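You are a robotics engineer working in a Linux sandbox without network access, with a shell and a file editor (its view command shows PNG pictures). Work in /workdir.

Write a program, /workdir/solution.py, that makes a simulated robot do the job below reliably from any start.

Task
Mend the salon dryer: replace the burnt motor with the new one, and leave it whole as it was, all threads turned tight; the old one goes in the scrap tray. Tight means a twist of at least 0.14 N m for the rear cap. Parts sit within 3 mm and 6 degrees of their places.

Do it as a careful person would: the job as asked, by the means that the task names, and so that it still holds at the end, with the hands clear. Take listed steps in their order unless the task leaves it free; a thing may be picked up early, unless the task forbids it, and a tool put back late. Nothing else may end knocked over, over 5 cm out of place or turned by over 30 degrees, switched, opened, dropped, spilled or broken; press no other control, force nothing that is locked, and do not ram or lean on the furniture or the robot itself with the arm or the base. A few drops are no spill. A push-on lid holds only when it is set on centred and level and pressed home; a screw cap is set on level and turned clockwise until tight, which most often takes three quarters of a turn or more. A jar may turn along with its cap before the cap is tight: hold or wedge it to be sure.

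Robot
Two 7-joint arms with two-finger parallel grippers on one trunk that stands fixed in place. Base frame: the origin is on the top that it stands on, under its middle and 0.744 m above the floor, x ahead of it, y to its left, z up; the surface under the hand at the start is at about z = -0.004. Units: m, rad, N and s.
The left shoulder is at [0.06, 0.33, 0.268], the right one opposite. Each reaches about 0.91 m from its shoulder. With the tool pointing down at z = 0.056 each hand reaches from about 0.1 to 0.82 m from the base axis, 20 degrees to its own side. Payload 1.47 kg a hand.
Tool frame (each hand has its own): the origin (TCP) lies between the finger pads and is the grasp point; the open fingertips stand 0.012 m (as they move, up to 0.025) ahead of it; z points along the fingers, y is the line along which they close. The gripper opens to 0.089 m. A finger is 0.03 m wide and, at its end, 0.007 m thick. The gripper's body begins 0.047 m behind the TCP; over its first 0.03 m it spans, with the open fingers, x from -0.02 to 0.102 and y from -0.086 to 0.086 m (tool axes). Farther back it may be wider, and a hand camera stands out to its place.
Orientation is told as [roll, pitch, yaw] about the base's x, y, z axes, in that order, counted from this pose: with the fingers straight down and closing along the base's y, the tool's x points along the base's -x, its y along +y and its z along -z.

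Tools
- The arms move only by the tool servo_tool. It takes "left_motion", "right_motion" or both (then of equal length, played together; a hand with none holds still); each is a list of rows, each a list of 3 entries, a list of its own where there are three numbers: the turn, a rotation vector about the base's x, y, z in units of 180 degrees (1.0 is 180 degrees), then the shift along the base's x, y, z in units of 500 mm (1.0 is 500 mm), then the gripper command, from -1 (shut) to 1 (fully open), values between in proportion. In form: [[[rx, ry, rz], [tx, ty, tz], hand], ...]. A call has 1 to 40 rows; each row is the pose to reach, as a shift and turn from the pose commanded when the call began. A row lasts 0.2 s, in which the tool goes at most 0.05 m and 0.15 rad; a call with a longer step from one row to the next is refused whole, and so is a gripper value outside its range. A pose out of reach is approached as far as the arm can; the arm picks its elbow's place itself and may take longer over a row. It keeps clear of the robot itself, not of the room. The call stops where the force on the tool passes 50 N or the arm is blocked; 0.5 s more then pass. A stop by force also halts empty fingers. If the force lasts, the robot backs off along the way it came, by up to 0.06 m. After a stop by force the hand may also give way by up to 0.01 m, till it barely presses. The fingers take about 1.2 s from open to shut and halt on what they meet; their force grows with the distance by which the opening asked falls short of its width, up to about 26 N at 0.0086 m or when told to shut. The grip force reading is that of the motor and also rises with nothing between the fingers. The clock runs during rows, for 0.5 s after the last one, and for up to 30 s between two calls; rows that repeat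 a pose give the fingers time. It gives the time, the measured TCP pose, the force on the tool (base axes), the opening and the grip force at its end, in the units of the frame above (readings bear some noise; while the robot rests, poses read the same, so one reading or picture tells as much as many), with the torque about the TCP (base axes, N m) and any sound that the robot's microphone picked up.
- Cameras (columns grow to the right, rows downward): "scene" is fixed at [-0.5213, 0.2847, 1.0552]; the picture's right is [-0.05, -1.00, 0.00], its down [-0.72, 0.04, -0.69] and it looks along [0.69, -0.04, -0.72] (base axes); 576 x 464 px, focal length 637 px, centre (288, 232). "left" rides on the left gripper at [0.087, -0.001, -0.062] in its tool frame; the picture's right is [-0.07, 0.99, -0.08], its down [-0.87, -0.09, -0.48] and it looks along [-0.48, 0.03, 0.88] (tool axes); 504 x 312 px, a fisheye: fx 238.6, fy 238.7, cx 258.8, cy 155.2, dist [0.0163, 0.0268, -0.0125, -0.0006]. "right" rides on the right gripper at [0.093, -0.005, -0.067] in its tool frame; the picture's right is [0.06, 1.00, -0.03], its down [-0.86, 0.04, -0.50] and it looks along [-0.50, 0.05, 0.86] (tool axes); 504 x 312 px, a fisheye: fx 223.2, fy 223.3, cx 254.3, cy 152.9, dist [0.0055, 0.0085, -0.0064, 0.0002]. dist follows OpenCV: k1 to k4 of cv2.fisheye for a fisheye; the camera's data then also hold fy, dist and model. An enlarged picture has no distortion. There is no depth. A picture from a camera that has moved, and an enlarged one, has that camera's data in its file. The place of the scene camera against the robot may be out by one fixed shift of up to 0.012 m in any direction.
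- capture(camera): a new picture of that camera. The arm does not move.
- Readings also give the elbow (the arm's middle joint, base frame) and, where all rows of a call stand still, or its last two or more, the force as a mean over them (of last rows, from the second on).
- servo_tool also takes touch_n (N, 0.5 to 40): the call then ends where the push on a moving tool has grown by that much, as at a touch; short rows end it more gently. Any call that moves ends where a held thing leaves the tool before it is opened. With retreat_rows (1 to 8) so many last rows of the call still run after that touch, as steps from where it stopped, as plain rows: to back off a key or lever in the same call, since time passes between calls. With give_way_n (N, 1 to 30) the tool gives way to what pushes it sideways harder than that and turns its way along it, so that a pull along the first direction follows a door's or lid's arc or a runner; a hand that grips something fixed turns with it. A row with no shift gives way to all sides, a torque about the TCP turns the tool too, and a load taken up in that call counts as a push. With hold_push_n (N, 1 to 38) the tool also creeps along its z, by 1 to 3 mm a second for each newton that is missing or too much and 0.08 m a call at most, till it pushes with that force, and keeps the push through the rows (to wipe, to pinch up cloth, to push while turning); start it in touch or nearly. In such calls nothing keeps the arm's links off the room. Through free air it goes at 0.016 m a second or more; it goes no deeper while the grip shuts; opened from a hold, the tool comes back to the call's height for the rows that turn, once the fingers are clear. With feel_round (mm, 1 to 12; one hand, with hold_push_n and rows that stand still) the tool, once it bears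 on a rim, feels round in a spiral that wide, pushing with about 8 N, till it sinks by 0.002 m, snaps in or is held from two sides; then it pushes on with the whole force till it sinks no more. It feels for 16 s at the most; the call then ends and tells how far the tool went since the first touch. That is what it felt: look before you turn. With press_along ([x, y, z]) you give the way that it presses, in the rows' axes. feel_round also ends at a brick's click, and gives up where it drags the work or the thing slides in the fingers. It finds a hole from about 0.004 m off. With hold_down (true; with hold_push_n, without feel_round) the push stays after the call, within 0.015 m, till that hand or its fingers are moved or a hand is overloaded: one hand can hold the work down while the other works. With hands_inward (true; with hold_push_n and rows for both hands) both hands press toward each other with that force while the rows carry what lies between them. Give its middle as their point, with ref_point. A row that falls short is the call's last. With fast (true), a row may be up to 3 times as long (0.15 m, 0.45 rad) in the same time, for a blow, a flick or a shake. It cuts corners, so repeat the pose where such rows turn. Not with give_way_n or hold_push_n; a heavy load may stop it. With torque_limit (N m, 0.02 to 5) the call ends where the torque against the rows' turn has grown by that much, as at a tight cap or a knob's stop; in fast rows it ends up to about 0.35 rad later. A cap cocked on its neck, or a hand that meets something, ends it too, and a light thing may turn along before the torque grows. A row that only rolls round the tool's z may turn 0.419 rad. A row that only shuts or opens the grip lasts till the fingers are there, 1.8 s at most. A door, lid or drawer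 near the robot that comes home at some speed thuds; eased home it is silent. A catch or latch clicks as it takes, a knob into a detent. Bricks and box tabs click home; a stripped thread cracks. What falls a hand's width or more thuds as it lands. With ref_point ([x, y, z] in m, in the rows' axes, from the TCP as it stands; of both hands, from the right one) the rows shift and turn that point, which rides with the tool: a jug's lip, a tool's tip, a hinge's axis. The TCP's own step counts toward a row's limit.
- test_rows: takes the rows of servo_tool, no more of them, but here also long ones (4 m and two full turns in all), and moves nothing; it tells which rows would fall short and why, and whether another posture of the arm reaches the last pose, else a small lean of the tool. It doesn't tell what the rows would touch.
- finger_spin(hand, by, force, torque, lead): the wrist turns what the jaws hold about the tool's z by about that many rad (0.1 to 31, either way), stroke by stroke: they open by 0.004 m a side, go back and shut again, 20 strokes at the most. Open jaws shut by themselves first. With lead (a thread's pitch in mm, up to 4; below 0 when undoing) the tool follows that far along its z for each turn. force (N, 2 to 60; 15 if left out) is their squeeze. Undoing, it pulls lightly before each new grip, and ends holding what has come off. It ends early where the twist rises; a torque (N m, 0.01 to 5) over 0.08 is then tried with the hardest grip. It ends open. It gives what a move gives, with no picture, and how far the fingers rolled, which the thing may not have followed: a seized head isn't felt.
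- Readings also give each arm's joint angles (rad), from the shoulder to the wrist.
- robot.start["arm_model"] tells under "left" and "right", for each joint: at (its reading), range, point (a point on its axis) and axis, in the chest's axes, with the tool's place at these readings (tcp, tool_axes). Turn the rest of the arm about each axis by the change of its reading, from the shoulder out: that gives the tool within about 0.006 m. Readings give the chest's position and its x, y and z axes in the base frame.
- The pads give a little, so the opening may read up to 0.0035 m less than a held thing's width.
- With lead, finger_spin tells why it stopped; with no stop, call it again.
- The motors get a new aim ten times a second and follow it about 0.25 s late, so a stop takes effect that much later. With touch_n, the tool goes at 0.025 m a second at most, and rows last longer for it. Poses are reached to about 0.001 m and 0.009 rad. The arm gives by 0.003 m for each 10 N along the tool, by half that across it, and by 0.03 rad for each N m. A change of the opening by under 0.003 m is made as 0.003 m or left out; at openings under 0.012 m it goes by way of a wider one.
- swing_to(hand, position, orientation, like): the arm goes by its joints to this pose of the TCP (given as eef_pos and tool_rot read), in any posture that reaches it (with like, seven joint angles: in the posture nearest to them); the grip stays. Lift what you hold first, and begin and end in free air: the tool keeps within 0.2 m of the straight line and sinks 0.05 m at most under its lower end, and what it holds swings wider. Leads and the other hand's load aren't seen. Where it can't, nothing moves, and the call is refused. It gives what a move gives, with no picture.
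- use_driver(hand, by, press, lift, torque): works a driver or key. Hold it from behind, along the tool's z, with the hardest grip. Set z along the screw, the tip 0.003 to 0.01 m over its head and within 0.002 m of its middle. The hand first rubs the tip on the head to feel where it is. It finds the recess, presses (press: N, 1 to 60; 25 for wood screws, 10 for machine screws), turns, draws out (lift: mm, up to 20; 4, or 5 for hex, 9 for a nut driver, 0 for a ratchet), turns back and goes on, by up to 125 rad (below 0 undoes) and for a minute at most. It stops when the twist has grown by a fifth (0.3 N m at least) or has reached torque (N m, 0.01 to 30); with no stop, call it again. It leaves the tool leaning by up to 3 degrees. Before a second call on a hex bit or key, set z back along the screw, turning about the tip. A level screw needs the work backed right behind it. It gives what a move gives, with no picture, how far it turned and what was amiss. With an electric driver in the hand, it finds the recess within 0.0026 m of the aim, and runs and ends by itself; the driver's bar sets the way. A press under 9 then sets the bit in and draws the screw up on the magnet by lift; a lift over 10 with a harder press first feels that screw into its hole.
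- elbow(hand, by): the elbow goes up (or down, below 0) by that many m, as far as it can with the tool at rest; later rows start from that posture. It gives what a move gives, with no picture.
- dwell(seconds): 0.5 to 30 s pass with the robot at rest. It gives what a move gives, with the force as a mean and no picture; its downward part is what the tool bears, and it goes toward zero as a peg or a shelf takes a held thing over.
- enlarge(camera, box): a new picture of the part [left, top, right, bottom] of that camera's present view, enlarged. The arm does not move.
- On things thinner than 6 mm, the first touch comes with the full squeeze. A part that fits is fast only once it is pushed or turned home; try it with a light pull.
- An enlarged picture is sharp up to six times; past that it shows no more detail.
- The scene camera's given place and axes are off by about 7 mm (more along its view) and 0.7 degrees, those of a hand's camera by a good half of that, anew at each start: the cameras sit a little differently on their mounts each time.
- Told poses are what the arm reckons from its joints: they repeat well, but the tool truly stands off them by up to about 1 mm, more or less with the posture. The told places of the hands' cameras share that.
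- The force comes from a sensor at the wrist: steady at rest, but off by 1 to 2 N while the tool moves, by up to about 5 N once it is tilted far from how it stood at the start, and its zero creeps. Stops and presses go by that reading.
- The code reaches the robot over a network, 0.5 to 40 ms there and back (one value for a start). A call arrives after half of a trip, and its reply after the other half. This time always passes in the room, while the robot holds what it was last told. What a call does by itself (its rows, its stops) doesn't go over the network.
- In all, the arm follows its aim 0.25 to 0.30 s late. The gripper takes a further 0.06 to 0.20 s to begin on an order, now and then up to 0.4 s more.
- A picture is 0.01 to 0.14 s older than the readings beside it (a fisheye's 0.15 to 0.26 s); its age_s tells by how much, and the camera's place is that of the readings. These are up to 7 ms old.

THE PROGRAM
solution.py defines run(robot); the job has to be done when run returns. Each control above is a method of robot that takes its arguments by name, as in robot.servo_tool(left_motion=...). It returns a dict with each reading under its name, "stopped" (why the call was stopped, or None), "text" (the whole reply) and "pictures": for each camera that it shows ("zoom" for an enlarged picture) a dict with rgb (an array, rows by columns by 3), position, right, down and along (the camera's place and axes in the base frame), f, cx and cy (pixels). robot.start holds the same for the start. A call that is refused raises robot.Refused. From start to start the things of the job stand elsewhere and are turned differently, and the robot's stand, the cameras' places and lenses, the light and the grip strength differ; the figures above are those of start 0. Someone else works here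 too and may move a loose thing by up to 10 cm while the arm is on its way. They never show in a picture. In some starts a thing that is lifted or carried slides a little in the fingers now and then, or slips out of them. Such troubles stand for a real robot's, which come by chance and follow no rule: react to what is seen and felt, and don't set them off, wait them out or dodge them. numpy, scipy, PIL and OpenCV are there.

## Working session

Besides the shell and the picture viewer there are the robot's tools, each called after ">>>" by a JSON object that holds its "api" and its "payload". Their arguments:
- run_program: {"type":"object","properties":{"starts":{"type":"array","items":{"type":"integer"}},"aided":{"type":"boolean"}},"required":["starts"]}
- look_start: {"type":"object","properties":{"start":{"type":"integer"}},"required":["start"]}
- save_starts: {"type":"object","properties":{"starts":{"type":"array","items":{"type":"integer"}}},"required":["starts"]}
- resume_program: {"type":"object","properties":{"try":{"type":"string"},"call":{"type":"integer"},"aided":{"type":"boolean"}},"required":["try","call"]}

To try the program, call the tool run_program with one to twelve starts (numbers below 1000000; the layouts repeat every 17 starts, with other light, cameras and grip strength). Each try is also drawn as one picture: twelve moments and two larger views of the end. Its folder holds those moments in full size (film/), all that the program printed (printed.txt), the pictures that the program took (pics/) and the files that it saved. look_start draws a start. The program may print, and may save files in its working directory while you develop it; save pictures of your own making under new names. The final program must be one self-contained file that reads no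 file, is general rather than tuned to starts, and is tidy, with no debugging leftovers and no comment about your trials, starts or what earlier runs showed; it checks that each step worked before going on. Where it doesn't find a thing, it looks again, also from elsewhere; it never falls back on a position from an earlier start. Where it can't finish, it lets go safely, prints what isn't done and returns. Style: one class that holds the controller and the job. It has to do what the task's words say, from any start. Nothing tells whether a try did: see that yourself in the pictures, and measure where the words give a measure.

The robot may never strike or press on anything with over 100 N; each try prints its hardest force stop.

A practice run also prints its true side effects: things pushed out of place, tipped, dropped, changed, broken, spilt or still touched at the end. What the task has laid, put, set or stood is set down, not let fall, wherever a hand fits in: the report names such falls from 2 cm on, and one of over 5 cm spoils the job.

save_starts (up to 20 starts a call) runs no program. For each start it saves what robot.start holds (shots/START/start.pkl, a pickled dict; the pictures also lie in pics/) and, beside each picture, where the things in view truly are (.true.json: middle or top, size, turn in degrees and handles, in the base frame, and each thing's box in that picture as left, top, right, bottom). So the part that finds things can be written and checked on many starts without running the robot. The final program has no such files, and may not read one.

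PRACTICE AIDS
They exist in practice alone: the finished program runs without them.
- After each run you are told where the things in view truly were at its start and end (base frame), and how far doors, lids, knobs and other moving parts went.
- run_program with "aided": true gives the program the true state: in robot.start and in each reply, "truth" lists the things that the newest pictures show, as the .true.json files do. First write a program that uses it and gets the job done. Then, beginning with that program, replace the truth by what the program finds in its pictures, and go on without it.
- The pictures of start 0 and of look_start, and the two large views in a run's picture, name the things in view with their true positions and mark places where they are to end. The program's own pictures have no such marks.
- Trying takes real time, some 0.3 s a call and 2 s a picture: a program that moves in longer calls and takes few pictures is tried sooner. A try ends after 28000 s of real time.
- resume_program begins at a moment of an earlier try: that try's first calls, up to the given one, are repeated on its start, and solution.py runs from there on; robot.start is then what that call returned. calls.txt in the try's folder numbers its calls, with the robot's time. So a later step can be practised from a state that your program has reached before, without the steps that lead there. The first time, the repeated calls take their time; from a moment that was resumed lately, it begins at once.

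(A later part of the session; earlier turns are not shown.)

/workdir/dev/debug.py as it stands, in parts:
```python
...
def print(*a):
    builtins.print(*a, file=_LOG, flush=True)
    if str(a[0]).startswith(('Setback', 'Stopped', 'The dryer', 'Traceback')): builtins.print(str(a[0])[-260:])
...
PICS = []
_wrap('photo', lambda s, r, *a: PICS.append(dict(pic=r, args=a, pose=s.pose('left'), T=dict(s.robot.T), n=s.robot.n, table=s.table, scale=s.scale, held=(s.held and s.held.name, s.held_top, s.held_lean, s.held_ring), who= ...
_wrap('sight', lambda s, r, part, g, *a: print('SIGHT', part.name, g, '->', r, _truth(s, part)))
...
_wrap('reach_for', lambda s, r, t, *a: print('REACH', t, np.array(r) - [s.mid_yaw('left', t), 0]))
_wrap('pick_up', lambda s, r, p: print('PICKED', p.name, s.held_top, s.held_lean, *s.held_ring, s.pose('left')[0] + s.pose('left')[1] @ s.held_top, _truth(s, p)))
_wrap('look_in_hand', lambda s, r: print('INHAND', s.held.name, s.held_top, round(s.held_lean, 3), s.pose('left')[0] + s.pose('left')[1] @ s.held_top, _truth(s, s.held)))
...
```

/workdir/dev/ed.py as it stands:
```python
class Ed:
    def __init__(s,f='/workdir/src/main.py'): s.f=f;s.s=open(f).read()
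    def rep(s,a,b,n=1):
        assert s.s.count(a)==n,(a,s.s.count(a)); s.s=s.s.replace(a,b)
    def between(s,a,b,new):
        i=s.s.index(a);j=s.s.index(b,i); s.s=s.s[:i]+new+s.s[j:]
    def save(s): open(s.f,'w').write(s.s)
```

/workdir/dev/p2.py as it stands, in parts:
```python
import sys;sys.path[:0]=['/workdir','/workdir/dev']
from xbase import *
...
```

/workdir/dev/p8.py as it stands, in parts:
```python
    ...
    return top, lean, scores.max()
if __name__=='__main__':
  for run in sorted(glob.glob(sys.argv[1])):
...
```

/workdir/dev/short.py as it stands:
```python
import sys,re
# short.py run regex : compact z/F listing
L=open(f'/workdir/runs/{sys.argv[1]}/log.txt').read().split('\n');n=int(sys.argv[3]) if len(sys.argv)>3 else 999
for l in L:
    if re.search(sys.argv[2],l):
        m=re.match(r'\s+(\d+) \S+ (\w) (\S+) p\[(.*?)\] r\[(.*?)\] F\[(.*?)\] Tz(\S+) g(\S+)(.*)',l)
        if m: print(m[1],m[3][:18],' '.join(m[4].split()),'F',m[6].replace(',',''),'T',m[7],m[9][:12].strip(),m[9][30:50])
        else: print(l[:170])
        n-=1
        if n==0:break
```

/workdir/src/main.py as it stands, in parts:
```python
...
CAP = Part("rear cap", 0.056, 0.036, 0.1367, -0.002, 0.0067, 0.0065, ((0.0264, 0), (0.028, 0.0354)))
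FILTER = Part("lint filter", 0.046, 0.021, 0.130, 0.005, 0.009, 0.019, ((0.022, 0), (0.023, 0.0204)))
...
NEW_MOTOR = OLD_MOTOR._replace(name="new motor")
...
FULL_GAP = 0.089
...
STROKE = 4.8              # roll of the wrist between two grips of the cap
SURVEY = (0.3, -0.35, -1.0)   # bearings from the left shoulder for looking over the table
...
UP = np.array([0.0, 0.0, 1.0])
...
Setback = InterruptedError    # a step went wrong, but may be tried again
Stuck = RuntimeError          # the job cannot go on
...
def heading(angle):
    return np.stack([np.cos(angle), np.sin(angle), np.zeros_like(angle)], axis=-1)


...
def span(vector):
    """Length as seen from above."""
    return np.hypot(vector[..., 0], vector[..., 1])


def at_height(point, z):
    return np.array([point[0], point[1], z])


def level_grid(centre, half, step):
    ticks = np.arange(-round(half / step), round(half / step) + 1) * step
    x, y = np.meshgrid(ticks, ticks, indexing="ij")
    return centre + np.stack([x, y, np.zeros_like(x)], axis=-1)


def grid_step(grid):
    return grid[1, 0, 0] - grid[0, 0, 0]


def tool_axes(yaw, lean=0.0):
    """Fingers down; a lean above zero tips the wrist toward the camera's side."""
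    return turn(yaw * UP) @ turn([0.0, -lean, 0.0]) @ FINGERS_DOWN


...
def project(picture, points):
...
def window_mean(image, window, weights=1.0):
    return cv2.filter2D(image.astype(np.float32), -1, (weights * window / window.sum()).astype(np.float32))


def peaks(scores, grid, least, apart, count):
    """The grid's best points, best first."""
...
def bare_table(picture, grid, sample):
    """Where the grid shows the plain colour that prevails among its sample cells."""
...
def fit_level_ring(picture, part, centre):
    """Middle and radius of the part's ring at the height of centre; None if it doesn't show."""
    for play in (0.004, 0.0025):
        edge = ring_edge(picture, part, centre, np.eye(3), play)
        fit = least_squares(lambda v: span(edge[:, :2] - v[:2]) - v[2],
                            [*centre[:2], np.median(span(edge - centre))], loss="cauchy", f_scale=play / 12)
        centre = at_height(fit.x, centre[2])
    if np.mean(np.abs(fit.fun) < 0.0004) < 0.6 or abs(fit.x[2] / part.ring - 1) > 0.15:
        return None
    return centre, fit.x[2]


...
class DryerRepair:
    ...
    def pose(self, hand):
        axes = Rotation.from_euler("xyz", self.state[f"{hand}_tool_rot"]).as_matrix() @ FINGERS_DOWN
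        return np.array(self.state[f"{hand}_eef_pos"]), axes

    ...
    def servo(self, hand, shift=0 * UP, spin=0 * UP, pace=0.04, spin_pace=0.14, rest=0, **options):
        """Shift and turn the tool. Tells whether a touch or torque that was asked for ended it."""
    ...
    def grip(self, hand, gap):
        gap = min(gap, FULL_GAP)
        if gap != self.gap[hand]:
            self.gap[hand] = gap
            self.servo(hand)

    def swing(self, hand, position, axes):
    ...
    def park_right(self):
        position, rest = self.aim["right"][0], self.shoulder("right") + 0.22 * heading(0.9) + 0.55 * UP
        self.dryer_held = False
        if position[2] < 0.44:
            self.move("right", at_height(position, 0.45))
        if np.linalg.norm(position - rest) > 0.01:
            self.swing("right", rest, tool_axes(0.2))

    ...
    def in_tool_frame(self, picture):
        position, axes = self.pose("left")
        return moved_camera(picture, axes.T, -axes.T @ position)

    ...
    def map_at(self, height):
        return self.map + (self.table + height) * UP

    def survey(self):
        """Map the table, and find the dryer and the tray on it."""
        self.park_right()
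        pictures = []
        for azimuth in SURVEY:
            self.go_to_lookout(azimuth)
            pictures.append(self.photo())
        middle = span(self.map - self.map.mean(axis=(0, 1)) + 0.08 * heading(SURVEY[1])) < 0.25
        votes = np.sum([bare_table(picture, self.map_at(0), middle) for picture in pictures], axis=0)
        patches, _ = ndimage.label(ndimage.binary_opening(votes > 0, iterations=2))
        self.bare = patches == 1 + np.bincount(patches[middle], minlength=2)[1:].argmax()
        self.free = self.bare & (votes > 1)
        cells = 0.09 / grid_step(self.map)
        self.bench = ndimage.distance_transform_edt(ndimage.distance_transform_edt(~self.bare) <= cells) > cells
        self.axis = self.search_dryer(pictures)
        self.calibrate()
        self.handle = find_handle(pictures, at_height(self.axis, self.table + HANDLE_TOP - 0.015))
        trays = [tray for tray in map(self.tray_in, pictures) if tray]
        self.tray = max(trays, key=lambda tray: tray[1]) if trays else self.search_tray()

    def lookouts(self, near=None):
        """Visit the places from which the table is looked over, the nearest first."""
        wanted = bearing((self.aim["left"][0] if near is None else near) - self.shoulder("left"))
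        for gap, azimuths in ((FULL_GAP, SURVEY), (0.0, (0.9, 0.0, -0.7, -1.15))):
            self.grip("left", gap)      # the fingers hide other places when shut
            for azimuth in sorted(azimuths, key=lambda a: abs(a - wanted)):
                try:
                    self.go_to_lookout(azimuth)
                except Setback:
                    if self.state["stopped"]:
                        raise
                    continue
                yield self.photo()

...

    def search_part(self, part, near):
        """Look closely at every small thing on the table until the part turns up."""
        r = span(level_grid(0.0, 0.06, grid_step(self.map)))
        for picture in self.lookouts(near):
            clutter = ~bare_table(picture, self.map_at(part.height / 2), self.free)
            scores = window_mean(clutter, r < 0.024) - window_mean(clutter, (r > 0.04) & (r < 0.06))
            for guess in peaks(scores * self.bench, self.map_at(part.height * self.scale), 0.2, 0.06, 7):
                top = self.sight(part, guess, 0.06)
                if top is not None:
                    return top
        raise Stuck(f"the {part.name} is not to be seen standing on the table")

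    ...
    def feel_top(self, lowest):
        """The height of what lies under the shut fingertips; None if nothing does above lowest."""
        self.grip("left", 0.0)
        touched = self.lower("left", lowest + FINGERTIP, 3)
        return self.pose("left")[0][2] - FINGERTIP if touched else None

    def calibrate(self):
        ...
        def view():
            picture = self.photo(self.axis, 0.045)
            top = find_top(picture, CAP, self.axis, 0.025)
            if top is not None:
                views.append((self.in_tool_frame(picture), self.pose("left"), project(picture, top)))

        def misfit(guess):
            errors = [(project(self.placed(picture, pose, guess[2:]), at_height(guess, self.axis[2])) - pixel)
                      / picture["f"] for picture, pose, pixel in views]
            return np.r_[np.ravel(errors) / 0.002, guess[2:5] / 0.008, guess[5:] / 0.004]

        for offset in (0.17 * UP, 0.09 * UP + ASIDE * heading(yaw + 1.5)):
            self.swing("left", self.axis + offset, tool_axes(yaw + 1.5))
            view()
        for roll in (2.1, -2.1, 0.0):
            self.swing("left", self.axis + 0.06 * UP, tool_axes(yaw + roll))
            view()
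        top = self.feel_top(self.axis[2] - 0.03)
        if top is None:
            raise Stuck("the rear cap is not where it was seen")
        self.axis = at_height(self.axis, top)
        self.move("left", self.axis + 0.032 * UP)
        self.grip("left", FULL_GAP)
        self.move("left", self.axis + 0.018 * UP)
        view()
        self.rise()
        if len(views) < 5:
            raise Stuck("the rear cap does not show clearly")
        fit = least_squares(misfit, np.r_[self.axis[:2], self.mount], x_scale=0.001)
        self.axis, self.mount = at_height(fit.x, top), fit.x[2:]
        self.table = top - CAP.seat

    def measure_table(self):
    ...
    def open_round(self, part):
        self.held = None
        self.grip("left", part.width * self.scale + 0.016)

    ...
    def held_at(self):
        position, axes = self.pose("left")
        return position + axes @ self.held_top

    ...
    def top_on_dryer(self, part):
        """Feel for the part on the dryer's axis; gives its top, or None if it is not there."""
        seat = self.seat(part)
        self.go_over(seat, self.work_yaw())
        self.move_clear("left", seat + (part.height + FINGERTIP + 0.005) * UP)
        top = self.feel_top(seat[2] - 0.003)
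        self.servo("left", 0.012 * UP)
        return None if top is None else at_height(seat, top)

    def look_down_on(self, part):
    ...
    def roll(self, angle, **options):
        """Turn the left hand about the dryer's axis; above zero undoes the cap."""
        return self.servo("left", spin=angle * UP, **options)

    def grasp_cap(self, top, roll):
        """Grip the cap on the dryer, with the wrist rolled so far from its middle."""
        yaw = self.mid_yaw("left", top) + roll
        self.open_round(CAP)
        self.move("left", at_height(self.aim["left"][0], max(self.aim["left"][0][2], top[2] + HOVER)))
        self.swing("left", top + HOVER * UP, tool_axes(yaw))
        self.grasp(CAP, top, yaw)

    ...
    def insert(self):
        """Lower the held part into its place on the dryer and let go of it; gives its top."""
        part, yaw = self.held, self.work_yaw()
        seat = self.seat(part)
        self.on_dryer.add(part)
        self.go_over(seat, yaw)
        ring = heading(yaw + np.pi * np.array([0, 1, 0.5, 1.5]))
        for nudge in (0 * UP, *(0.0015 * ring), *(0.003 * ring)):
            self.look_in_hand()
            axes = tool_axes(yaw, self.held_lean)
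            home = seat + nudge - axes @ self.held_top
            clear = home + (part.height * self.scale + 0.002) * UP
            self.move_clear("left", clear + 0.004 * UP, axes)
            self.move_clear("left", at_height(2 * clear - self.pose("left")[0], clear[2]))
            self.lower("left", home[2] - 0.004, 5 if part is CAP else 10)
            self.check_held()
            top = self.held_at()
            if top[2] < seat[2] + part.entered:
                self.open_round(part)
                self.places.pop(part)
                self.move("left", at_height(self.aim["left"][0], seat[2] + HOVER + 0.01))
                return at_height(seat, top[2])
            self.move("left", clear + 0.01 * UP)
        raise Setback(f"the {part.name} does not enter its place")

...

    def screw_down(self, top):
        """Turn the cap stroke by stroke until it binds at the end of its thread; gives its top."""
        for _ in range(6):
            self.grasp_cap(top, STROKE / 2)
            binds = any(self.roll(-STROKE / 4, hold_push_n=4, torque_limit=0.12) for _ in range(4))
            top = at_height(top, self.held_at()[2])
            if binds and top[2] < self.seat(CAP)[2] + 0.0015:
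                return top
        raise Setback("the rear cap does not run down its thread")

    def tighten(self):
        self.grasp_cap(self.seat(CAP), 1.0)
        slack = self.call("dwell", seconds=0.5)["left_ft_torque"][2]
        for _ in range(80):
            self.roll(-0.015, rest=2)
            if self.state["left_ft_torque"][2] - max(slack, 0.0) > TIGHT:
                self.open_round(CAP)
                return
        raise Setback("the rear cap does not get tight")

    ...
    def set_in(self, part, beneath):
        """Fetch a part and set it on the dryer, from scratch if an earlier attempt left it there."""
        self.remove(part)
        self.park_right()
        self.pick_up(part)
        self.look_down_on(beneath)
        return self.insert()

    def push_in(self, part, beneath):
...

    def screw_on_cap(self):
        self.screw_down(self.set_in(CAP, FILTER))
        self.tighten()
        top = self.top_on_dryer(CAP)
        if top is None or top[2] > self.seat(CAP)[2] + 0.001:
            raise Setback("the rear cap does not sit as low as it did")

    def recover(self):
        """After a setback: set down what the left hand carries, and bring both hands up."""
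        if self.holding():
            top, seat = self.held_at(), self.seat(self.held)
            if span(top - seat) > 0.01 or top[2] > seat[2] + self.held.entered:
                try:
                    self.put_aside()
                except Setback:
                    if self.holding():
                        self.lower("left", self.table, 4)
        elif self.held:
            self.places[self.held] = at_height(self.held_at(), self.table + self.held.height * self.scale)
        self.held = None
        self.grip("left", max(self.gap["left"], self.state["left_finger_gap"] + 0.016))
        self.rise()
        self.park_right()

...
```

```bash
cd /workdir && python dev/short.py 029_start13 "screw_down|tighten|FELT|Setback|open rear" 70; echo; python dev/short.py 029_start15 "." 40
```

```text
FELT rear cap [0.3237 0.1281 0.1255] [0.3237 0.1281 0.1254] TRUE [0.324, 0.128, 0.108] top 0.125 tilt 0 yaw 32.0
   open rear cap TRUE [0.324, 0.128, 0.108] top 0.125 tilt 0 yaw 32.0
   open rear cap TRUE [0.324, 0.128, 0.108] top 0.125 tilt 0 yaw 32.0
   open rear cap TRUE [0.532, 0.292, 0.01] top 0.027 tilt 0 yaw 14.0
FELT lint filter [0.3237 0.1281 0.1185] [0.3237 0.1281 0.1189] TRUE [0.324, 0.129, 0.108] top 0.118 tilt 0 yaw -136.0
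FELT burnt motor [0.3237 0.1281 0.1134] [0.3237 0.1281 0.1141] TRUE [0.325, 0.128, 0.092] top 0.113 tilt 1 yaw -136.0
   open rear cap TRUE [0.532, 0.292, 0.01] top 0.027 tilt 0 yaw 14.0
   open rear cap TRUE [0.532, 0.292, 0.01] top 0.027 tilt 0 yaw 14.0
   open rear cap TRUE [0.324, 0.128, 0.111] top 0.129 tilt 0 yaw 75.0
   open rear cap TRUE [0.324, 0.128, 0.111] top 0.129 tilt 0 yaw 75.0
243 grasp_cap<screw_do 325. 128. 186.5 F 0.1 0.6 -0.5 T 0.0  
244 swing<grasp_cap<sc 324.6 127.8 181.8 F 0.0 0.5 -0.2 T 0.01  
   open rear cap TRUE [0.324, 0.128, 0.111] top 0.129 tilt 0 yaw 75.0
247 roll<screw_down<sc 324.4 128. 129.6 F -1.3 0.7 2.3 T 0.03  
248 roll<screw_down<sc 324.4 128.1 129.1 F -1.1 1.8 2.6 T 0.03  
249 roll<screw_down<sc 324.9 127.8 128.3 F -1.1 1.0 2.4 T 0.03  
250 roll<screw_down<sc 325. 127.5 127.8 F -1.3 1.5 2.5 T 0.03  
   open rear cap TRUE [0.324, 0.128, 0.109] top 0.127 tilt 0 yaw 160.0
252 grasp_cap<screw_do 325. 127.8 178.9 F -0.2 0.2 -0.2 T 0.0  
253 swing<grasp_cap<sc 324.5 127.5 180.1 F 0.4 0.6 -0.3 T 0.01  
   open rear cap TRUE [0.324, 0.128, 0.109] top 0.127 tilt 0 yaw 160.0
256 roll<screw_down<sc 324.3 127.7 127.6 F -2.1 2.8 4.6 T 0.04  
257 roll<screw_down<sc 325. 127.9 127.3 F -2.2 2.6 5.6 T 0.02  
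258 roll<screw_down<sc 324.8 127.9 126.5 F -0.9 0.7 2.6 T 0.03  
259 roll<screw_down<sc 324.9 127.9 125.9 F -0.8 2.7 3.0 T 0.04  
   open rear cap TRUE [0.324, 0.128, 0.107] top 0.125 tilt 0 yaw -115.0
261 grasp_cap<screw_do 323.8 128.1 176.5 F -0.2 0.6 -0.4 T 0.0  
262 swing<grasp_cap<sc 324.4 127.6 177.5 F 0.0 0.7 -0.4 T 0.0  
   open rear cap TRUE [0.324, 0.128, 0.107] top 0.125 tilt 0 yaw -115.0
265 roll<screw_down<sc 324.1 127.9 125.1 F -1.7 1.5 0.4 T -0.17 stopped in  the torque grew by 
   open rear cap TRUE [0.324, 0.128, 0.107] top 0.124 tilt 0 yaw -177.0
267 grasp_cap<screw_do 324.6 127.2 177.3 F 0.0 0.4 -0.5 T 0.0  
268 swing<grasp_cap<sc 324.5 127.9 176.8 F 0.0 0.8 0.0 T 0.01  
   open rear cap TRUE [0.324, 0.128, 0.107] top 0.124 tilt 0 yaw -177.0
271 roll<screw_down<sc 323.9 128.1 125.2 F -1.2 1.5 0.5 T -0.19 stopped in  the torque grew by 
   open rear cap TRUE [0.324, 0.128, 0.107] top 0.124 tilt 0 yaw 180.0
273 grasp_cap<screw_do 324.2 127.5 177.3 F -0.2 0.6 -0.6 T -0.01  
274 swing<grasp_cap<sc 324.4 127.5 177.2 F 0.0 0.7 -0.2 T 0.0  
   open rear cap TRUE [0.324, 0.128, 0.107] top 0.124 tilt 0 yaw 180.0
277 roll<screw_down<sc 324.3 127.5 125.1 F -1.0 1.3 0.8 T -0.23 stopped in  the torque grew by 
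   open rear cap TRUE [0.324, 0.128, 0.107] top 0.124 tilt 0 yaw 177.0
279 grasp_cap<screw_do 325. 127.7 177.5 F -0.4 0.4 -0.2 T 0.0  
280 swing<grasp_cap<sc 325.1 127.7 177.2 F -0.5 0.4 -0.7 T 0.0  
   open rear cap TRUE [0.324, 0.128, 0.107] top 0.124 tilt 0 yaw 177.0
283 roll<screw_down<sc 324.2 127.5 125.2 F -1.9 1.8 0.7 T -0.24 stopped in  the torque grew by 
Setback: the rear cap does not run down its thread
FELT rear cap [0.3245 0.1275 0.1241] [0.3245 0.1275 0.1254] TRUE [0.324, 0.128, 0.107] top 0.124 tilt 0 yaw 174.0
   open rear cap TRUE [0.324, 0.128, 0.107] top 0.124 tilt 0 yaw 174.0
   open rear cap TRUE [0.324, 0.128, 0.107] top 0.124 tilt 0 yaw 174.0
   open rear cap TRUE [0.532, 0.293, 0.01] top 0.027 tilt 0 yaw 163.0
   open rear cap TRUE [0.532, 0.293, 0.01] top 0.027 tilt 0 yaw 163.0
   open rear cap TRUE [0.532, 0.293, 0.01] top 0.027 tilt 0 yaw 163.0
   open rear cap TRUE [0.324, 0.128, 0.111] top 0.129 tilt 0 yaw -132.0
   open rear cap TRUE [0.324, 0.128, 0.111] top 0.129 tilt 0 yaw -132.0
339 grasp_cap<screw_do 324. 127.1 185.6 F 0.0 0.5 -0.3 T 0.02  
340 swing<grasp_cap<sc 324.9 127. 183. F 0.1 0.7 -0.4 T 0.0  
   open rear cap TRUE [0.324, 0.128, 0.111] top 0.129 tilt 0 yaw -132.0
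343 roll<screw_down<sc 323.7 127.1 130.3 F -2.5 1.5 5.4 T 0.04  
344 roll<screw_down<sc 324. 127.8 129.8 F -0.4 3.1 3.0 T 0.04  
345 roll<screw_down<sc 325.3 127.5 129.3 F -1.1 3.9 5.5 T 0.02  
346 roll<screw_down<sc 324.6 127.8 128.7 F 0.8 3.0 3.0 T 0.03  
   open rear cap TRUE [0.324, 0.128, 0.109] top 0.127 tilt 0 yaw -47.0
348 grasp_cap<screw_do 324.1 127.4 179.9 F -0.1 0.5 -0.5 T 0.0  
349 swing<grasp_cap<sc 324.8 127.1 180.4 F -0.3 0.5 -0.6 T 0.01  
   open rear cap TRUE [0.324, 0.128, 0.109] top 0.127 tilt 0 yaw -47.0
352 roll<screw_down<sc 324.1 127. 128.7 F -1.8 1.4 4.7 T 0.04  
353 roll<screw_down<sc 324.9 127.4 128. F -1.5 2.3 4.7 T 0.04  
354 roll<screw_down<sc 324.9 127.5 127.5 F -1.6 2.0 4.6 T 0.03  
355 roll<screw_down<sc 324.9 127.5 127.1 F -0.7 3.7 5.0 T 0.04  
   open rear cap TRUE [0.324, 0.128, 0.107] top 0.125 tilt 0 yaw 37.0

1 park_right<survey< 387.2 59.4 450.3 F 0.2 -0.1 -0.4 T 0.0  
2 swing<park_right<s 196.5 -158.1 550.2 F 0.0 0.1 0.1 T 0.01  
3 rise<go_to_lookout 440.1 468. 329.9 F -0.1 -0.1 -0.5 T 0.0  
4 swing<go_to_lookou 365.5 425.1 419.9 F 0.0 -0.1 -0.3 T 0.01  
7 swing<go_to_lookou 360.6 219.9 419.7 F -0.2 0.2 0.0 T 0.0  
10 swing<go_to_lookou 232.4 60.7 419.9 F -0.3 -0.2 0.1 T 0.01  
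13 swing<go_to_lookou 233.1 60.7 419.8 F -0.2 -0.1 0.4 T 0.0  
SIGHT rear cap [0.3269 0.1081 0.1367] -> [0.3231 0.1054 0.1367] TRUE [0.325, 0.114, 0.109] top 0.127 tilt 0 yaw -11.0
18 swing<calibrate<su 323.4 105.3 306.2 F -0.2 -0.3 0.1 T 0.0  
21 swing<calibrate<su 273.9 55.3 226.5 F -0.5 -0.6 -0.2 T 0.0  
24 swing<calibrate<su 322.9 105.2 197. F 0.0 0.0 0.2 T 0.0  
27 swing<calibrate<su 323.2 105.3 196.3 F -0.2 0.1 0.0 T 0.01  
30 swing<calibrate<su 323.2 105.4 196.2 F -0.3 -0.4 -0.1 T 0.0  
33 grip<feel_top<cali 323.1 105.2 197.1 F -0.2 0.0 -0.2 T 0.0  
34 lower<feel_top<cal 323.1 104.9 150.7 F -0.4 0.1 0.9 T 0.0 TOUCH 
35 calibrate<survey<< 323. 105.4 159. F -0.1 -0.3 0.0 T 0.0  
36 grip<calibrate<sur 323. 105.4 159. F -0.2 -0.2 -0.1 T 0.0  
37 calibrate<survey<< 322.6 105.6 144.9 F -0.5 0.1 0.0 T 0.0  
40 rise<calibrate<sur 322.4 106.3 219.4 F 0.0 -0.2 0.4 T -0.01  
Stopped: the rear cap does not show clearly. Not done: find the dryer; measure the table; take off the rear cap; take off the lint filter; put the burnt motor in the scra
41 rise<<module><_run 322.6 105.4 329.8 F -0.4 -0.4 -0.3 T 0.0  
```

```bash
cd /workdir && ls runs | tr '\n' ' ' | cut -c1-2500; echo; ls runs/029_start13; cat runs/029_start13/printed.txt | head -30
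```

```text
002_start1 003_start11 005_start4 006_start4 007_start4 008_start16 009_start2 010_start2 010_start3 010_start5 010_start6 010_start9 011_start3 012_start3 013_start3 014_start3 015_start0 015_start1 015_start2 015_start3 015_start4 015_start5 015_start6 015_start7 015_start8 016_start10 016_start11 016_start12 016_start13 016_start14 016_start15 016_start16 016_start9 017_start13 018_start3 019_start0 019_start1 019_start13 019_start2 019_start4 019_start5 019_start6 019_start9 020_start2 021_start2 022_start9 023_start2 024_start3 025_start0 026_start6 027_start0 028_start0 028_start1 028_start13 028_start14 028_start16 028_start2 028_start7 028_start9 029_start10 029_start11 029_start12 029_start13 029_start14 029_start15 029_start16 029_start18 029_start7 029_start8 

calls.txt
film
film.png
log.txt
pics
pics.pkl
printed.txt
solution.py
Setback: the rear cap does not run down its thread
Setback: the rear cap does not run down its thread
Stopped: the rear cap is not to be seen standing on the table. Not done: screw the rear cap tight.
```

```bash
cd /workdir && cat > dev/p12.py <<'EOF'
import sys,pickle,glob,collections,numpy as np
class U(pickle.Unpickler):
    def find_class(s,m,n):
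        if n=='Part': return lambda *a: a
        return super().find_class(m,n)
for run in sorted(glob.glob('runs/01[569]_*')+glob.glob('runs/02[89]_*')):
    try: P=U(open(f'{run}/pics.pkl','rb')).load()
    except Exception as e: continue
    last={};ev=[]
    for p in P:
        for n,t in p['T'].items():
            c=np.array(t.get('centre',t.get('top',[0,0,0])))
            if n in last and np.linalg.norm(c-last[n])>0.008 and abs(c[2]-last[n][2])<0.004 and c[2]<0.06 or (n in last and n not in('rear cap','lint filter','burnt motor','new motor') and np.linalg.norm(c-last[n])>0.008):
                ev.append(f"{n}@{p['n']}:{np.linalg.norm(c-last[n])*1000:.0f}")
            last[n]=c
    print(run[5:],ev,end='; ')
print(list(last))
EOF
python dev/p12.py
```

```text
019_start0 []; 019_start1 []; 019_start13 []; 019_start2 []; 019_start4 ['new motor@164:14']; 019_start5 []; 019_start6 []; 019_start9 []; 028_start0 []; 028_start1 ['new motor@221:91']; 028_start13 []; 028_start14 ['new motor@205:90']; 028_start16 []; 028_start2 []; 028_start7 []; 028_start9 ['new motor@176:33', 'new motor@227:12', 'new motor@293:59']; 029_start10 ['new motor@179:80']; 029_start11 []; 029_start12 []; 029_start13 []; 029_start14 []; 029_start15 []; 029_start16 ['lint filter@194:93']; 029_start18 ['new motor@169:51']; 029_start7 ['new motor@164:66']; 029_start8 []; ['new motor', 'lint filter', 'rear cap', 'scrap', 'leaflet', 'scrap tray', 'salon dryer', 'burnt motor']
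```

```bash
cd /workdir && cat > /tmp/e2.py <<'EOF'
import sys; sys.path.insert(0,'/workdir/dev')
from ed import Ed
e=Ed()
e.rep("abs(fit.x[2] / part.ring - 1) > 0.15:","abs(fit.x[2] - part.ring) > 0.0022:")
e.rep('''        self.park_right()
        pictures = []
''','''        self.park_right()
        self.grip("left", FULL_GAP)
        pictures = []
''')
e.rep('''                views.append((self.in_tool_frame(picture), self.pose("left"), project(picture, top)))
''','''                views.append((self.in_tool_frame(picture), self.pose("left"), project(picture, top)))
            return self.axis if top is None else top
''')
e.rep('''            self.swing("left", self.axis + offset, tool_axes(yaw + 1.5))
            view()
''','''            self.swing("left", self.axis + offset, tool_axes(yaw + 1.5))
            self.axis = view()
''')
e.rep('''            raise Stuck("the rear cap is not where it was seen")
        self.axis = at_height(self.axis, top)
''','''            raise Setback("the rear cap is not where it was seen")
        self.axis, self.table = at_height(self.axis, top), top - CAP.seat
''')
e.rep('raise Stuck("the rear cap does not show clearly")','raise Setback("the rear cap does not show clearly")')
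e.rep('''fit.x[2:]
        self.table = top - CAP.seat
''','''fit.x[2:]
''')
e.rep('''        top = self.feel_top(seat[2] - 0.003)
        self.servo("left", 0.012 * UP)
        return None if top is None else at_height(seat, top)
''','''        top = self.feel_top(seat[2] - 0.006)
        self.servo("left", 0.012 * UP)
        return None if top is None or top < seat[2] - 0.0035 else at_height(seat, top)
''')
e.between('    def screw_down','    def tighten','''    def screw_down(self):
        """Turn the cap stroke by stroke until it binds at the end of its thread."""
        seat = self.seat(CAP)
        for _ in range(6):
            self.grasp_cap(seat + 0.002 * UP, STROKE / 2)
            if any(self.roll(-STROKE / 4, hold_push_n=4, torque_limit=0.12) for _ in range(4)):
                self.open_round(CAP)
                top = self.top_on_dryer(CAP)
                if top is not None and top[2] < seat[2] + 0.001:
                    return
        raise Setback("the rear cap does not run down its thread")

''')
e.between('    def screw_on_cap','    def recover','''    def screw_on_cap(self):
        self.set_in(CAP, FILTER)
        self.screw_down()
        self.tighten()

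''')
e.rep('''        return self.insert()
''','''        self.insert()
''')
e.rep('''let go of it; gives its top."""''','''let go of it."""''')
e.rep('''        ring = heading(yaw + np.pi * np.array([0, 1, 0.5, 1.5]))
        for nudge in (0 * UP, *(0.0015 * ring), *(0.003 * ring)):
''','''        ring = heading(yaw + np.pi / 3 * np.array([0, 3, 1, 4, 2, 5]))
        for nudge in (0 * UP, *(0.0012 * ring), *(0.0024 * ring)):
''')
e.rep('''            top = self.held_at()
            if top[2] < seat[2] + part.entered:
''','''            if self.held_at()[2] < seat[2] + part.entered:
''')
e.rep('''                return at_height(seat, top[2])
''','''                return
''')
e.save()
d=Ed('/workdir/dev/debug.py')
d.rep(', s.held_ring)',', None)'); d.rep('*s.held_ring, ','')
d.save()
EOF
python /tmp/e2.py; for s in 029_start13 029_start14 029_start16 029_start18 028_start0; do echo $s; python dev/short.py $s "insert.*set_in.*TOUCH|lower<insert|SIGHT (lint|dryer|new).* 0.1[0-9]*\s*\] ->|INHAND rear|CALIB" 40 | cut -c1-150; done
```

```text
029_start13
CALIB [0.3237 0.1281 0.1254] [ 0.0068 -0.0007  0.0013 -0.0034  0.0003 -0.0004] TRUE [0.324, 0.128, 0.108] top 0.125 tilt 0 yaw 32.0
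178 lower<insert<set_i 324.6 128.6 124.8 F -0.1 2.4 6.5 T -0.02  
SIGHT new motor [0.3244 0.1288 0.1141] -> [0.3248 0.1275 0.1141] TRUE [0.324, 0.128, 0.092] top 0.113 tilt 0 yaw 176.0
SIGHT new motor [0.3248 0.1275 0.1141] -> [0.325  0.1277 0.1141] TRUE [0.324, 0.128, 0.092] top 0.113 tilt 0 yaw 176.0
209 lower<insert<set_i 324.8 126.9 124.1 F -2.4 1.8 8.9 T -0.02  
SIGHT lint filter [0.325  0.1277 0.1189] -> [0.3245 0.1273 0.1189] TRUE [0.324, 0.127, 0.108] top 0.119 tilt 0 yaw -144.0
SIGHT lint filter [0.3245 0.1273 0.1189] -> [0.3245 0.1275 0.1189] TRUE [0.324, 0.127, 0.108] top 0.119 tilt 0 yaw -144.0
INHAND rear cap [-0.0003 -0.     -0.0018] 0.0 [0.3241 0.1273 0.2152] TRUE [0.324, 0.127, 0.197] top 0.215 tilt 0 yaw 77.0
240 lower<insert<set_i 325. 127.6 130.4 F -0.4 0.4 -0.3 T 0.01 TOUCH 
SIGHT lint filter [0.3245 0.1275 0.1189] -> [0.3244 0.1272 0.1189] TRUE [0.324, 0.127, 0.108] top 0.119 tilt 0 yaw -144.0
INHAND rear cap [ 0.0001  0.     -0.0057] 0.0 [0.3243 0.1272 0.219 ] TRUE [0.324, 0.127, 0.201] top 0.218 tilt 0 yaw -133.0
336 lower<insert<set_i 324.8 127.3 127. F -0.1 0.8 -0.6 T 0.01 TOUCH 
029_start14
CALIB [0.2476 0.0546 0.1305] [-0.0014  0.0057  0.0003  0.0008  0.0042 -0.0042] TRUE [0.248, 0.055, 0.112] top 0.13 tilt 0 yaw 21.0
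SIGHT dryer's neck [0.2476 0.0546 0.104 ] -> [0.2478 0.0555 0.104 ] 
189 lower<insert<set_i 248.3 54.4 127.8 F -0.3 1.7 7.5 T 0.01  
SIGHT new motor [0.2478 0.0555 0.1191] -> [0.2479 0.0545 0.1191] TRUE [0.248, 0.055, 0.096] top 0.117 tilt 0 yaw -26.0
SIGHT new motor [0.2479 0.0545 0.1191] -> [0.2477 0.0544 0.1191] TRUE [0.248, 0.055, 0.096] top 0.117 tilt 0 yaw -26.0
220 lower<insert<set_i 248.3 53.9 128.6 F -0.2 -0.1 0.9 T 0.0 TOUCH 
SIGHT lint filter [0.2477 0.0544 0.124 ] -> [0.2478 0.0542 0.124 ] TRUE [0.248, 0.055, 0.113] top 0.123 tilt 0 yaw -135.0
SIGHT lint filter [0.2478 0.0542 0.124 ] -> [0.2479 0.0543 0.124 ] TRUE [0.248, 0.055, 0.113] top 0.123 tilt 0 yaw -135.0
INHAND rear cap [-0.     -0.     -0.0022] 0.0 [0.2479 0.0538 0.219 ] TRUE [0.248, 0.055, 0.2] top 0.218 tilt 0 yaw 91.0
251 lower<insert<set_i 248.7 54.2 135.1 F 0.2 -0.1 0.0 T -0.01 TOUCH 
SIGHT lint filter [0.2479 0.0543 0.124 ] -> [0.2473 0.0548 0.124 ] TRUE [0.248, 0.055, 0.113] top 0.123 tilt 1 yaw -135.0
INHAND rear cap [ 0.0003  0.     -0.0015] 0.0 [0.2473 0.0549 0.2183] TRUE [0.247, 0.055, 0.2] top 0.217 tilt 0 yaw 0.0
347 lower<insert<set_i 247.9 53.7 136.2 F 0.5 0.3 0.2 T 0.0 TOUCH 
SIGHT lint filter [0.2473 0.0548 0.124 ] -> [0.2471 0.0544 0.124 ] TRUE [0.247, 0.055, 0.113] top 0.123 tilt 1 yaw -134.0
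INHAND rear cap [ 0.0003 -0.     -0.002 ] 0.0 [0.2474 0.0547 0.2191] TRUE [0.248, 0.055, 0.201] top 0.218 tilt 0 yaw -90.0
443 lower<insert<set_i 247.5 53.6 135.8 F 0.2 0.0 0.6 T -0.02 TOUCH 
SIGHT lint filter [0.2471 0.0544 0.124 ] -> [0.2474 0.0541 0.124 ] TRUE [0.248, 0.054, 0.113] top 0.123 tilt 1 yaw -135.0
INHAND rear cap [ 0.0002 -0.     -0.0017] 0.0 [0.2475 0.0542 0.2183] TRUE [0.248, 0.055, 0.2] top 0.218 tilt 0 yaw -178.0
539 lower<insert<set_i 247.9 54. 131.7 F 0.3 -0.1 0.7 T -0.01 TOUCH 
SIGHT lint filter [0.2474 0.0541 0.124 ] -> [0.2476 0.0537 0.124 ] TRUE [0.248, 0.054, 0.113] top 0.123 tilt 0 yaw -135.0
INHAND rear cap [ 0.     -0.     -0.0016] 0.0 [0.2471 0.0537 0.2185] TRUE [0.248, 0.055, 0.2] top 0.217 tilt 0 yaw 90.0
640 lower<insert<set_i 247.4 53.9 131.8 F 0.8 -0.5 0.7 T 0.02 TOUCH 
029_start16
CALIB [0.2344 0.1998 0.1375] [-0.0033 -0.0043 -0.005   0.0026  0.0006 -0.0039] TRUE [0.234, 0.199, 0.119] top 0.137 tilt 0 yaw 88.0
SIGHT dryer's neck [0.2344 0.1998 0.1099] -> [0.235  0.2006 0.1099] 
177 lower<insert<set_i 236.5 201.3 137.3 F -2.9 -0.6 8.1 T 0.0  
SIGHT new motor [0.235  0.2006 0.1256] -> [0.2359 0.1998 0.1256] TRUE [0.235, 0.2, 0.102] top 0.124 tilt 0 yaw 79.0
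SIGHT new motor [0.2359 0.1998 0.1256] -> [0.2359 0.2003 0.1256] TRUE [0.235, 0.2, 0.102] top 0.124 tilt 0 yaw 79.0
233 lower<insert<set_i 236.7 199.9 135.7 F -0.1 -0.3 0.9 T -0.01 TOUCH 
SIGHT lint filter [0.2359 0.2003 0.1307] -> [0.2365 0.1989 0.1307] TRUE [0.236, 0.199, 0.12] top 0.13 tilt 0 yaw -47.0
SIGHT lint filter [0.2365 0.1989 0.1307] -> [0.2365 0.1988 0.1307] TRUE [0.236, 0.199, 0.12] top 0.13 tilt 0 yaw -47.0
INHAND rear cap [-0.0001  0.     -0.0021] 0.0 [0.2361 0.1987 0.2205] TRUE [0.236, 0.198, 0.202] top 0.22 tilt 0 yaw -173.0
264 lower<insert<set_i 237. 199. 144.2 F -0.1 -0.2 0.7 T 0.01 TOUCH 
INHAND rear cap [-0.0001  0.     -0.0021] 0.0 [0.2363 0.1991 0.1854] TRUE [0.236, 0.198, 0.167] top 0.185 tilt 0 yaw -173.0
270 lower<insert<set_i 236.9 197.1 144. F -0.3 -0.3 1.4 T 0.0 TOUCH 
INHAND rear cap [-0.0001  0.     -0.0021] 0.0 [0.2363 0.1976 0.1858] TRUE [0.236, 0.197, 0.167] top 0.185 tilt 0 yaw -173.0
276 lower<insert<set_i 235.8 200.5 143.3 F -0.7 -0.1 0.6 T 0.0 TOUCH 
INHAND rear cap [-0.0001  0.     -0.0021] 0.0 [0.2361 0.2002 0.1858] TRUE [0.236, 0.2, 0.167] top 0.186 tilt 0 yaw -173.0
282 lower<insert<set_i 238.2 199.6 161.4 F -0.7 -0.5 0.3 T -0.01 TOUCH 
INHAND rear cap [-0.0001  0.     -0.0021] 0.0 [0.2379 0.1995 0.1867] TRUE [0.238, 0.199, 0.168] top 0.186 tilt 0 yaw -173.0
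288 lower<insert<set_i 234.8 199.5 139.1 F -0.6 0.4 0.9 T 0.0 TOUCH 
029_start18
CALIB [0.313  0.2502 0.1292] [ 0.0045 -0.0018  0.0006 -0.0015 -0.0027 -0.0013] TRUE [0.313, 0.25, 0.112] top 0.129 tilt 0 yaw 6.0
SIGHT dryer's neck [0.313  0.2502 0.1029] -> [0.3124 0.2504 0.1029] 
202 lower<insert<set_i 313.8 251.4 130.6 F -1.1 1.0 7.8 T -0.05  
SIGHT new motor [0.3124 0.2504 0.1179] -> [0.313  0.2494 0.1179] TRUE [0.314, 0.25, 0.096] top 0.118 tilt 0 yaw -160.0
SIGHT new motor [0.313  0.2494 0.1179] -> [0.3132 0.2496 0.1179] TRUE [0.314, 0.25, 0.096] top 0.118 tilt 0 yaw -160.0
233 lower<insert<set_i 314.6 248.9 128.2 F -2.0 0.0 9.1 T 0.0  
SIGHT lint filter [0.3132 0.2496 0.1227] -> [0.3136 0.2492 0.1227] TRUE [0.314, 0.249, 0.113] top 0.123 tilt 0 yaw -86.0
SIGHT lint filter [0.3136 0.2492 0.1227] -> [0.3135 0.2492 0.1227] TRUE [0.314, 0.249, 0.113] top 0.123 tilt 0 yaw -86.0
INHAND rear cap [ 0.0021  0.     -0.0028] 0.0 [0.3132 0.2511 0.2196] TRUE [0.313, 0.25, 0.201] top 0.219 tilt 0 yaw 85.0
264 lower<insert<set_i 315. 246.9 135.7 F -0.8 0.2 1.2 T 0.0 TOUCH 
INHAND rear cap [ 0.0004 -0.     -0.0013] 0.0 [0.3137 0.2476 0.1747] TRUE [0.314, 0.248, 0.158] top 0.175 tilt 0 yaw 85.0
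270 lower<insert<set_i 313.9 247.2 135.6 F -0.4 -0.4 0.6 T 0.01 TOUCH 
INHAND rear cap [ 0.0004 -0.     -0.0013] 0.0 [0.3136 0.2479 0.1754] TRUE [0.314, 0.248, 0.159] top 0.176 tilt 0 yaw 85.0
276 lower<insert<set_i 313.3 250.2 131.7 F -1.0 -0.3 0.7 T 0.0 TOUCH 
028_start0
CALIB [0.2466 0.1109 0.1347] [ 0.0009 -0.0017  0.0001  0.0026  0.0002 -0.0056] TRUE [0.247, 0.111, 0.116] top 0.135 tilt 0 yaw -46.0
SIGHT dryer's neck [0.2466 0.1109 0.1071] -> [0.247  0.1118 0.1071] 
247 lower<insert<set_i 247.7 112. 131.4 F -0.4 0.3 1.4 T 0.0 TOUCH 
SIGHT new motor [0.247  0.1118 0.1228] -> [0.2472 0.1106 0.1228] TRUE [0.247, 0.111, 0.1] top 0.123 tilt 0 yaw -24.0
SIGHT new motor [0.2472 0.1106 0.1228] -> [0.2472 0.1107 0.1228] TRUE [0.247, 0.111, 0.1] top 0.123 tilt 0 yaw -24.0
278 lower<insert<set_i 247.2 110.4 133.3 F -0.4 0.1 1.0 T 0.0 TOUCH 
SIGHT lint filter [0.2472 0.1107 0.1279] -> [0.2471 0.1101 0.1279] TRUE [0.247, 0.11, 0.118] top 0.128 tilt 0 yaw -133.0
SIGHT lint filter [0.2471 0.1101 0.1279] -> [0.2471 0.1105 0.1279] TRUE [0.247, 0.11, 0.118] top 0.128 tilt 1 yaw -133.0
SIGHT lint filter [0.2471 0.1105 0.1279] -> [0.2473 0.1103 0.1279] TRUE [0.247, 0.11, 0.118] top 0.128 tilt 1 yaw -133.0
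INHAND rear cap [ 0.      0.     -0.0022] 0.0 [0.2469 0.1103 0.2185] TRUE [0.247, 0.111, 0.2] top 0.218 tilt 0 yaw 19.0
370 lower<insert<set_i 247.5 110.1 140.9 F -0.5 0.3 0.6 T 0.01 TOUCH 
INHAND rear cap [ 0.      0.     -0.0022] 0.0 [0.2472 0.1103 0.1832] TRUE [0.248, 0.111, 0.165] top 0.183 tilt 0 yaw 19.0
376 lower<insert<set_i 246.8 109.1 141.5 F -0.6 0.1 0.6 T 0.01 TOUCH 
INHAND rear cap [ 0.      0.     -0.0022] 0.0 [0.2465 0.1094 0.1832] TRUE [0.247, 0.11, 0.165] top 0.183 tilt 0 yaw 19.0
382 lower<insert<set_i 248.4 110.5 141.5 F -0.6 0.2 0.5 T 0.01 TOUCH 
INHAND rear cap [ 0.      0.     -0.0022] 0.0 [0.2486 0.1114 0.1834] TRUE [0.249, 0.112, 0.165] top 0.184 tilt 0 yaw 19.0
388 lower<insert<set_i 249.2 108.4 159.9 F -0.3 0.0 -0.4 T 0.01 TOUCH 
INHAND rear cap [ 0.      0.     -0.0022] 0.0 [0.2481 0.1097 0.1835] TRUE [0.249, 0.11, 0.165] top 0.184 tilt 0 yaw 19.0
394 lower<insert<set_i 246.2 111.3 136.1 F -0.5 0.0 0.5 T 0.0 TOUCH 
```

```bash
cd /workdir && cat > dev/p13.py <<'EOF'
import sys,re,glob,numpy as np
np.set_printoptions(precision=1,suppress=True,sign=' ')
def v(s): return np.array([float(x) for x in re.findall(r'-?\d+\.?\d*',s)[:2]])
for run in sorted(sum([glob.glob(g) for g in sys.argv[1:]],[])):
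    L=open(run+'/log.txt').read().split('\n');c=None;out={}
    for l in L:
        if l.startswith('CALIB'): c=v(l)*1000
        m=re.match(r"SIGHT (\S+) \S+ \[(.*?)\] -> \[(.*?)\]",l)
        if m and c is not None and np.linalg.norm(v(m[3])*1000-c)<5 and m[1] not in('burnt','rear'): out[m[1]]=v(m[3])*1000-c
        m=re.search(r"roll<screw_down.* p\[(.*?)\] .*F\[(.*?)\]",l)
        if m: out.setdefault('roll',[]).append(v(m[1])-c+0.15*v(m[2]))
        m=re.search(r"roll<unscrew.* p\[(.*?)\] .*F\[(.*?)\]",l)
        if m: out.setdefault('unF',[]).append(v(m[2]))
        m=re.search(r"roll<screw_down.* p\[(.*?)\] .*F\[(.*?)\]",l)
        if m: out.setdefault('F',[]).append(v(m[2]))
        m=re.search(r"rear cap.*TRUE \[(.*?)\]",l)
        if m and c is not None: out['true']=v(m[1])*1000-c
    if 'roll' in out:
        print(run[5:],*[f"{k}{np.mean(x,axis=0) if isinstance(x,list) else x}" for k,x in out.items()])
EOF
python dev/p13.py 'runs/02[89]*' 'runs/019*'
```

```text
028_start0 true[ 0.4  0.1] unF[ 0.1 -0. ] dryer's[ 0.4  0.9] new[ 0.6 -0.2] lint[ 0.7 -0.6] roll[ 0.3 -0. ] F[-0.9  1.1]
028_start1 true[ 0.3  0.9] unF[-0.2 -0.1] dryer's[ 0.3  0.7] new[ 1.2 -0.4] lint[-0.2  0.5] roll[-0.1  0.4] F[-0.2 -0.4]
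028_start2 true[ 0.2  0.5] unF[-0.3 -0.2] dryer's[ 0.4  0.7] new[ 1.1  0. ] lint[ 0.6  0. ] roll[ 0.3 -0. ] F[-1.5  0.6]
028_start9 true[ 0.3  0.4] unF[ 0.  -0.1] new[ 0.3 -1. ] lint[ 0.5  0.3] roll[ 0.5  0.6] F[-1.   0.3]
029_start12 true[-0.3 -0.5] unF[-0.2  0.2] dryer's[ 0.3  0.4] new[ 0.3  0.1] lint[ 0.   0.3] roll[ 0.1  0.3] F[-0.1  0.4]
029_start13 true[ 0.3 -0.1] unF[ 0.   0.5] dryer's[ 0.7  0.7] new[ 1.3 -0.4] lint[ 0.7 -0.9] roll[ 0.5 -0.2] F[-1.3  1.9]
029_start14 true[ 0.4  0.4] unF[ 0.5 -0.2] dryer's[ 0.2  0.9] new[ 0.1 -0.2] lint[ 0.  -0.9] roll[ 0.5  0.1] F[ 1.1  1. ]
029_start16 true[ 0.6 -0.8] unF[-0.5  0.4] dryer's[ 0.6  0.8] new[ 1.5  0.5] lint[ 2.1 -1. ] roll[ 1.2  0. ] F[-2.   2.2]
029_start18 true[ 1.  -0.2] unF[ 0.2  0.1] dryer's[-0.6  0.2] new[ 0.2 -0.6] lint[ 0.5 -1. ] roll[ 0.1  0.1] F[-1.   2.3]
029_start7 true[ 1.1 -0.1] unF[-0.1  0. ] dryer's[ 0.5  0.9] new[ 0.5  0.2] lint[ 0.6  0.2] roll[ 0.7  0. ] F[-0.1  0.2]
029_start8 true[ 0.3 -0.9] unF[-0.1 -0. ] dryer's[ 0.5  0.7] new[ 0.5  0. ] lint[ 0.1 -0.3] roll[ 0.3  0.2] F[ 0.6  2.1]
```

```bash
cd /workdir && cat > /tmp/e3.py <<'EOF'
import sys; sys.path.insert(0,'/workdir/dev')
from ed import Ed
e=Ed()
e.rep('''        """Tells whether the part is seen in its place, and takes the dryer's axis from it,
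        since the dryer has some play in its stand."""
''','''        """Tells whether the part is seen in its place; follows the dryer if it has shifted in its stand."""
''')
e.rep('''        if top is not None:
            self.axis = at_height(top, self.axis[2])
        return top is not None
''','''        if top is not None and span(top - seat) > 0.0025:
            self.axis = at_height(top, self.axis[2])
        return top is not None
''')
e.save()
EOF
python /tmp/e3.py; cat > dev/p14.py <<'EOF'
import sys,pickle,glob,time,collections;sys.path.insert(0,'src')
from main import *
class U(pickle.Unpickler):
    def find_class(s,m,n):
        if n=='Part': return lambda *a: a
        return super().find_class(m,n)
def load(run):
    P=U(open(f'{run}/pics.pkl','rb')).load()
    s=object.__new__(DryerRepair);s.table=0
    s.map=level_grid(np.array([0.06,0.33,0])+0.25*heading(SURVEY[1]),0.56,0.004)
    pictures=[p['pic'] for p in P[:3]];self=s
    middle = span(self.map - self.map.mean(axis=(0, 1)) + 0.08 * heading(SURVEY[1])) < 0.25
    votes = np.sum([bare_table(picture, self.map_at(0), middle) for picture in pictures], axis=0)
    patches, _ = ndimage.label(ndimage.binary_opening(votes > 0, iterations=2))
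    self.bare = patches == 1 + np.bincount(patches[middle], minlength=2)[1:].argmax()
    self.free = self.bare & (votes > 1)
    cells = 0.09 / grid_step(self.map)
    self.bench = ndimage.distance_transform_edt(ndimage.distance_transform_edt(~self.bare) <= cells) > cells
    return s,P
if __name__=='__main__':
  for run in sorted(sum([glob.glob(g) for g in sys.argv[1:]],[])):
    s,P=load(run);part=NEW_MOTOR;out=[]
    for i,p in enumerate(P):
        if not (i<3 or p['who'][-1]=='lookouts' and 'search_part' in p['who']) or 'new motor' not in p['T']: continue
        s.table=P[-1]['table'];T=np.array(p['T']['new motor']['centre'])
        r = span(level_grid(0.0, 0.06, grid_step(s.map)))
        clutter = ~bare_table(p['pic'], s.map_at(part.height / 2), s.free)
        inland=(ndimage.distance_transform_edt(s.bench)*0.004>0.02)&(span(s.map-[0.06,0.33,0])<0.7)
        res=[]
        for w,least,apart in((1,0.2,0.06),(0.5,0.4,0.06)):
            sc=window_mean(clutter, r < 0.024) - w*window_mean(clutter, (r > 0.04) & (r < 0.06))
            c=peaks(sc*inland,s.map,least,apart,30);k=[j for j,g in enumerate(c) if span(g-T)<0.05]
            res.append(f"{k[0] if k else '-'}/{len(c)}")
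        out.append(','.join(res))
    print(run[5:],' '.join(out))
EOF
python dev/p14.py 'runs/02[89]*' 'runs/019*'
```

```text
019_start0 4/30,6/30 1/30,1/30 13/30,-/30 2/30,3/30 5/30,7/30 16/30,21/30 6/30,5/30 6/30,6/30 3/30,3/30 -/30,-/30 9/24,9/30
019_start1 0/30,0/30 0/30,0/30 2/30,20/30
019_start13 0/30,0/30 0/30,0/30 0/30,0/30
019_start2 0/30,0/30 1/30,1/30 1/30,7/30
019_start4 17/30,15/30 0/30,0/30 0/30,1/30 14/30,11/30 1/30,3/30
019_start5 10/30,-/30 8/30,26/30 0/30,0/30 -/30,-/30 -/30,-/30 1/30,1/30
019_start6 1/30,3/30 11/30,9/30 0/30,1/30 26/30,25/30 -/30,-/30 2/30,2/30 -/30,-/30 4/30,4/30
019_start9 -/30,29/30 1/30,1/30 0/30,0/30
028_start0 5/30,6/30 1/30,5/30 8/30,13/30 7/30,15/30 6/30,9/30 10/30,15/30 8/30,11/30 3/30,4/30
028_start1 0/30,3/30 0/30,0/30 3/30,23/30 11/30,10/30 -/30,-/30 4/30,-/30
028_start13 0/30,0/30 0/30,0/30 0/30,0/30 -/30,-/30 14/30,14/30 -/30,-/30 -/30,28/30 -/30,-/30 12/28,10/30 18/30,26/30
028_start14 18/30,-/30 3/30,2/30 1/30,3/30 8/30,20/30 -/30,-/30 3/30,10/30 1/30,1/30
028_start16 0/30,0/30 0/30,1/30 0/30,0/30 10/30,9/30 -/30,29/30 16/30,14/30 20/30,17/30 15/30,14/30 24/30,22/30 13/30,12/30
028_start2 0/30,0/30 1/30,1/30 1/30,7/30 12/30,9/30 2/30,2/30
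028_start7 0/30,0/30 4/30,16/30 2/30,3/30 3/30,6/30
028_start9 -/30,-/30 0/30,1/30 0/30,0/30 3/30,4/30
029_start10 19/30,18/30 0/30,0/30 0/30,0/30 28/30,24/30 1/30,2/30 0/30,0/30
029_start11 9/28,12/30 14/30,15/30 16/30,17/30 15/30,15/30 10/30,11/30 11/30,9/30 14/30,13/30 11/30,9/30 12/30,12/30 11/19,9/30
029_start12 0/30,0/30 0/30,5/30 6/30,-/30 2/30,9/30
029_start13 0/30,0/30 0/30,0/30 0/30,0/30 1/30,2/30 13/30,12/30 16/30,15/30 7/30,8/30 8/30,8/30 29/30,-/30 6/30,8/30 11/26,5/30
029_start14 17/30,-/30 3/30,3/30 3/30,9/30 5/30,12/30
029_start15 10/30,28/30 0/30,0/30 0/30,1/30
029_start16 0/30,0/30 0/30,1/30 0/30,0/30 1/30,2/30 -/30,21/30
029_start18 0/30,0/30 0/30,0/30 0/30,0/30 1/30,1/30 1/30,0/30
029_start7 0/30,0/30 1/30,4/30 2/30,5/30 2/30,2/30 17/30,21/30 3/30,2/30
029_start8 5/30,4/30 0/30,2/30 0/30,5/30 1/30,2/30
```

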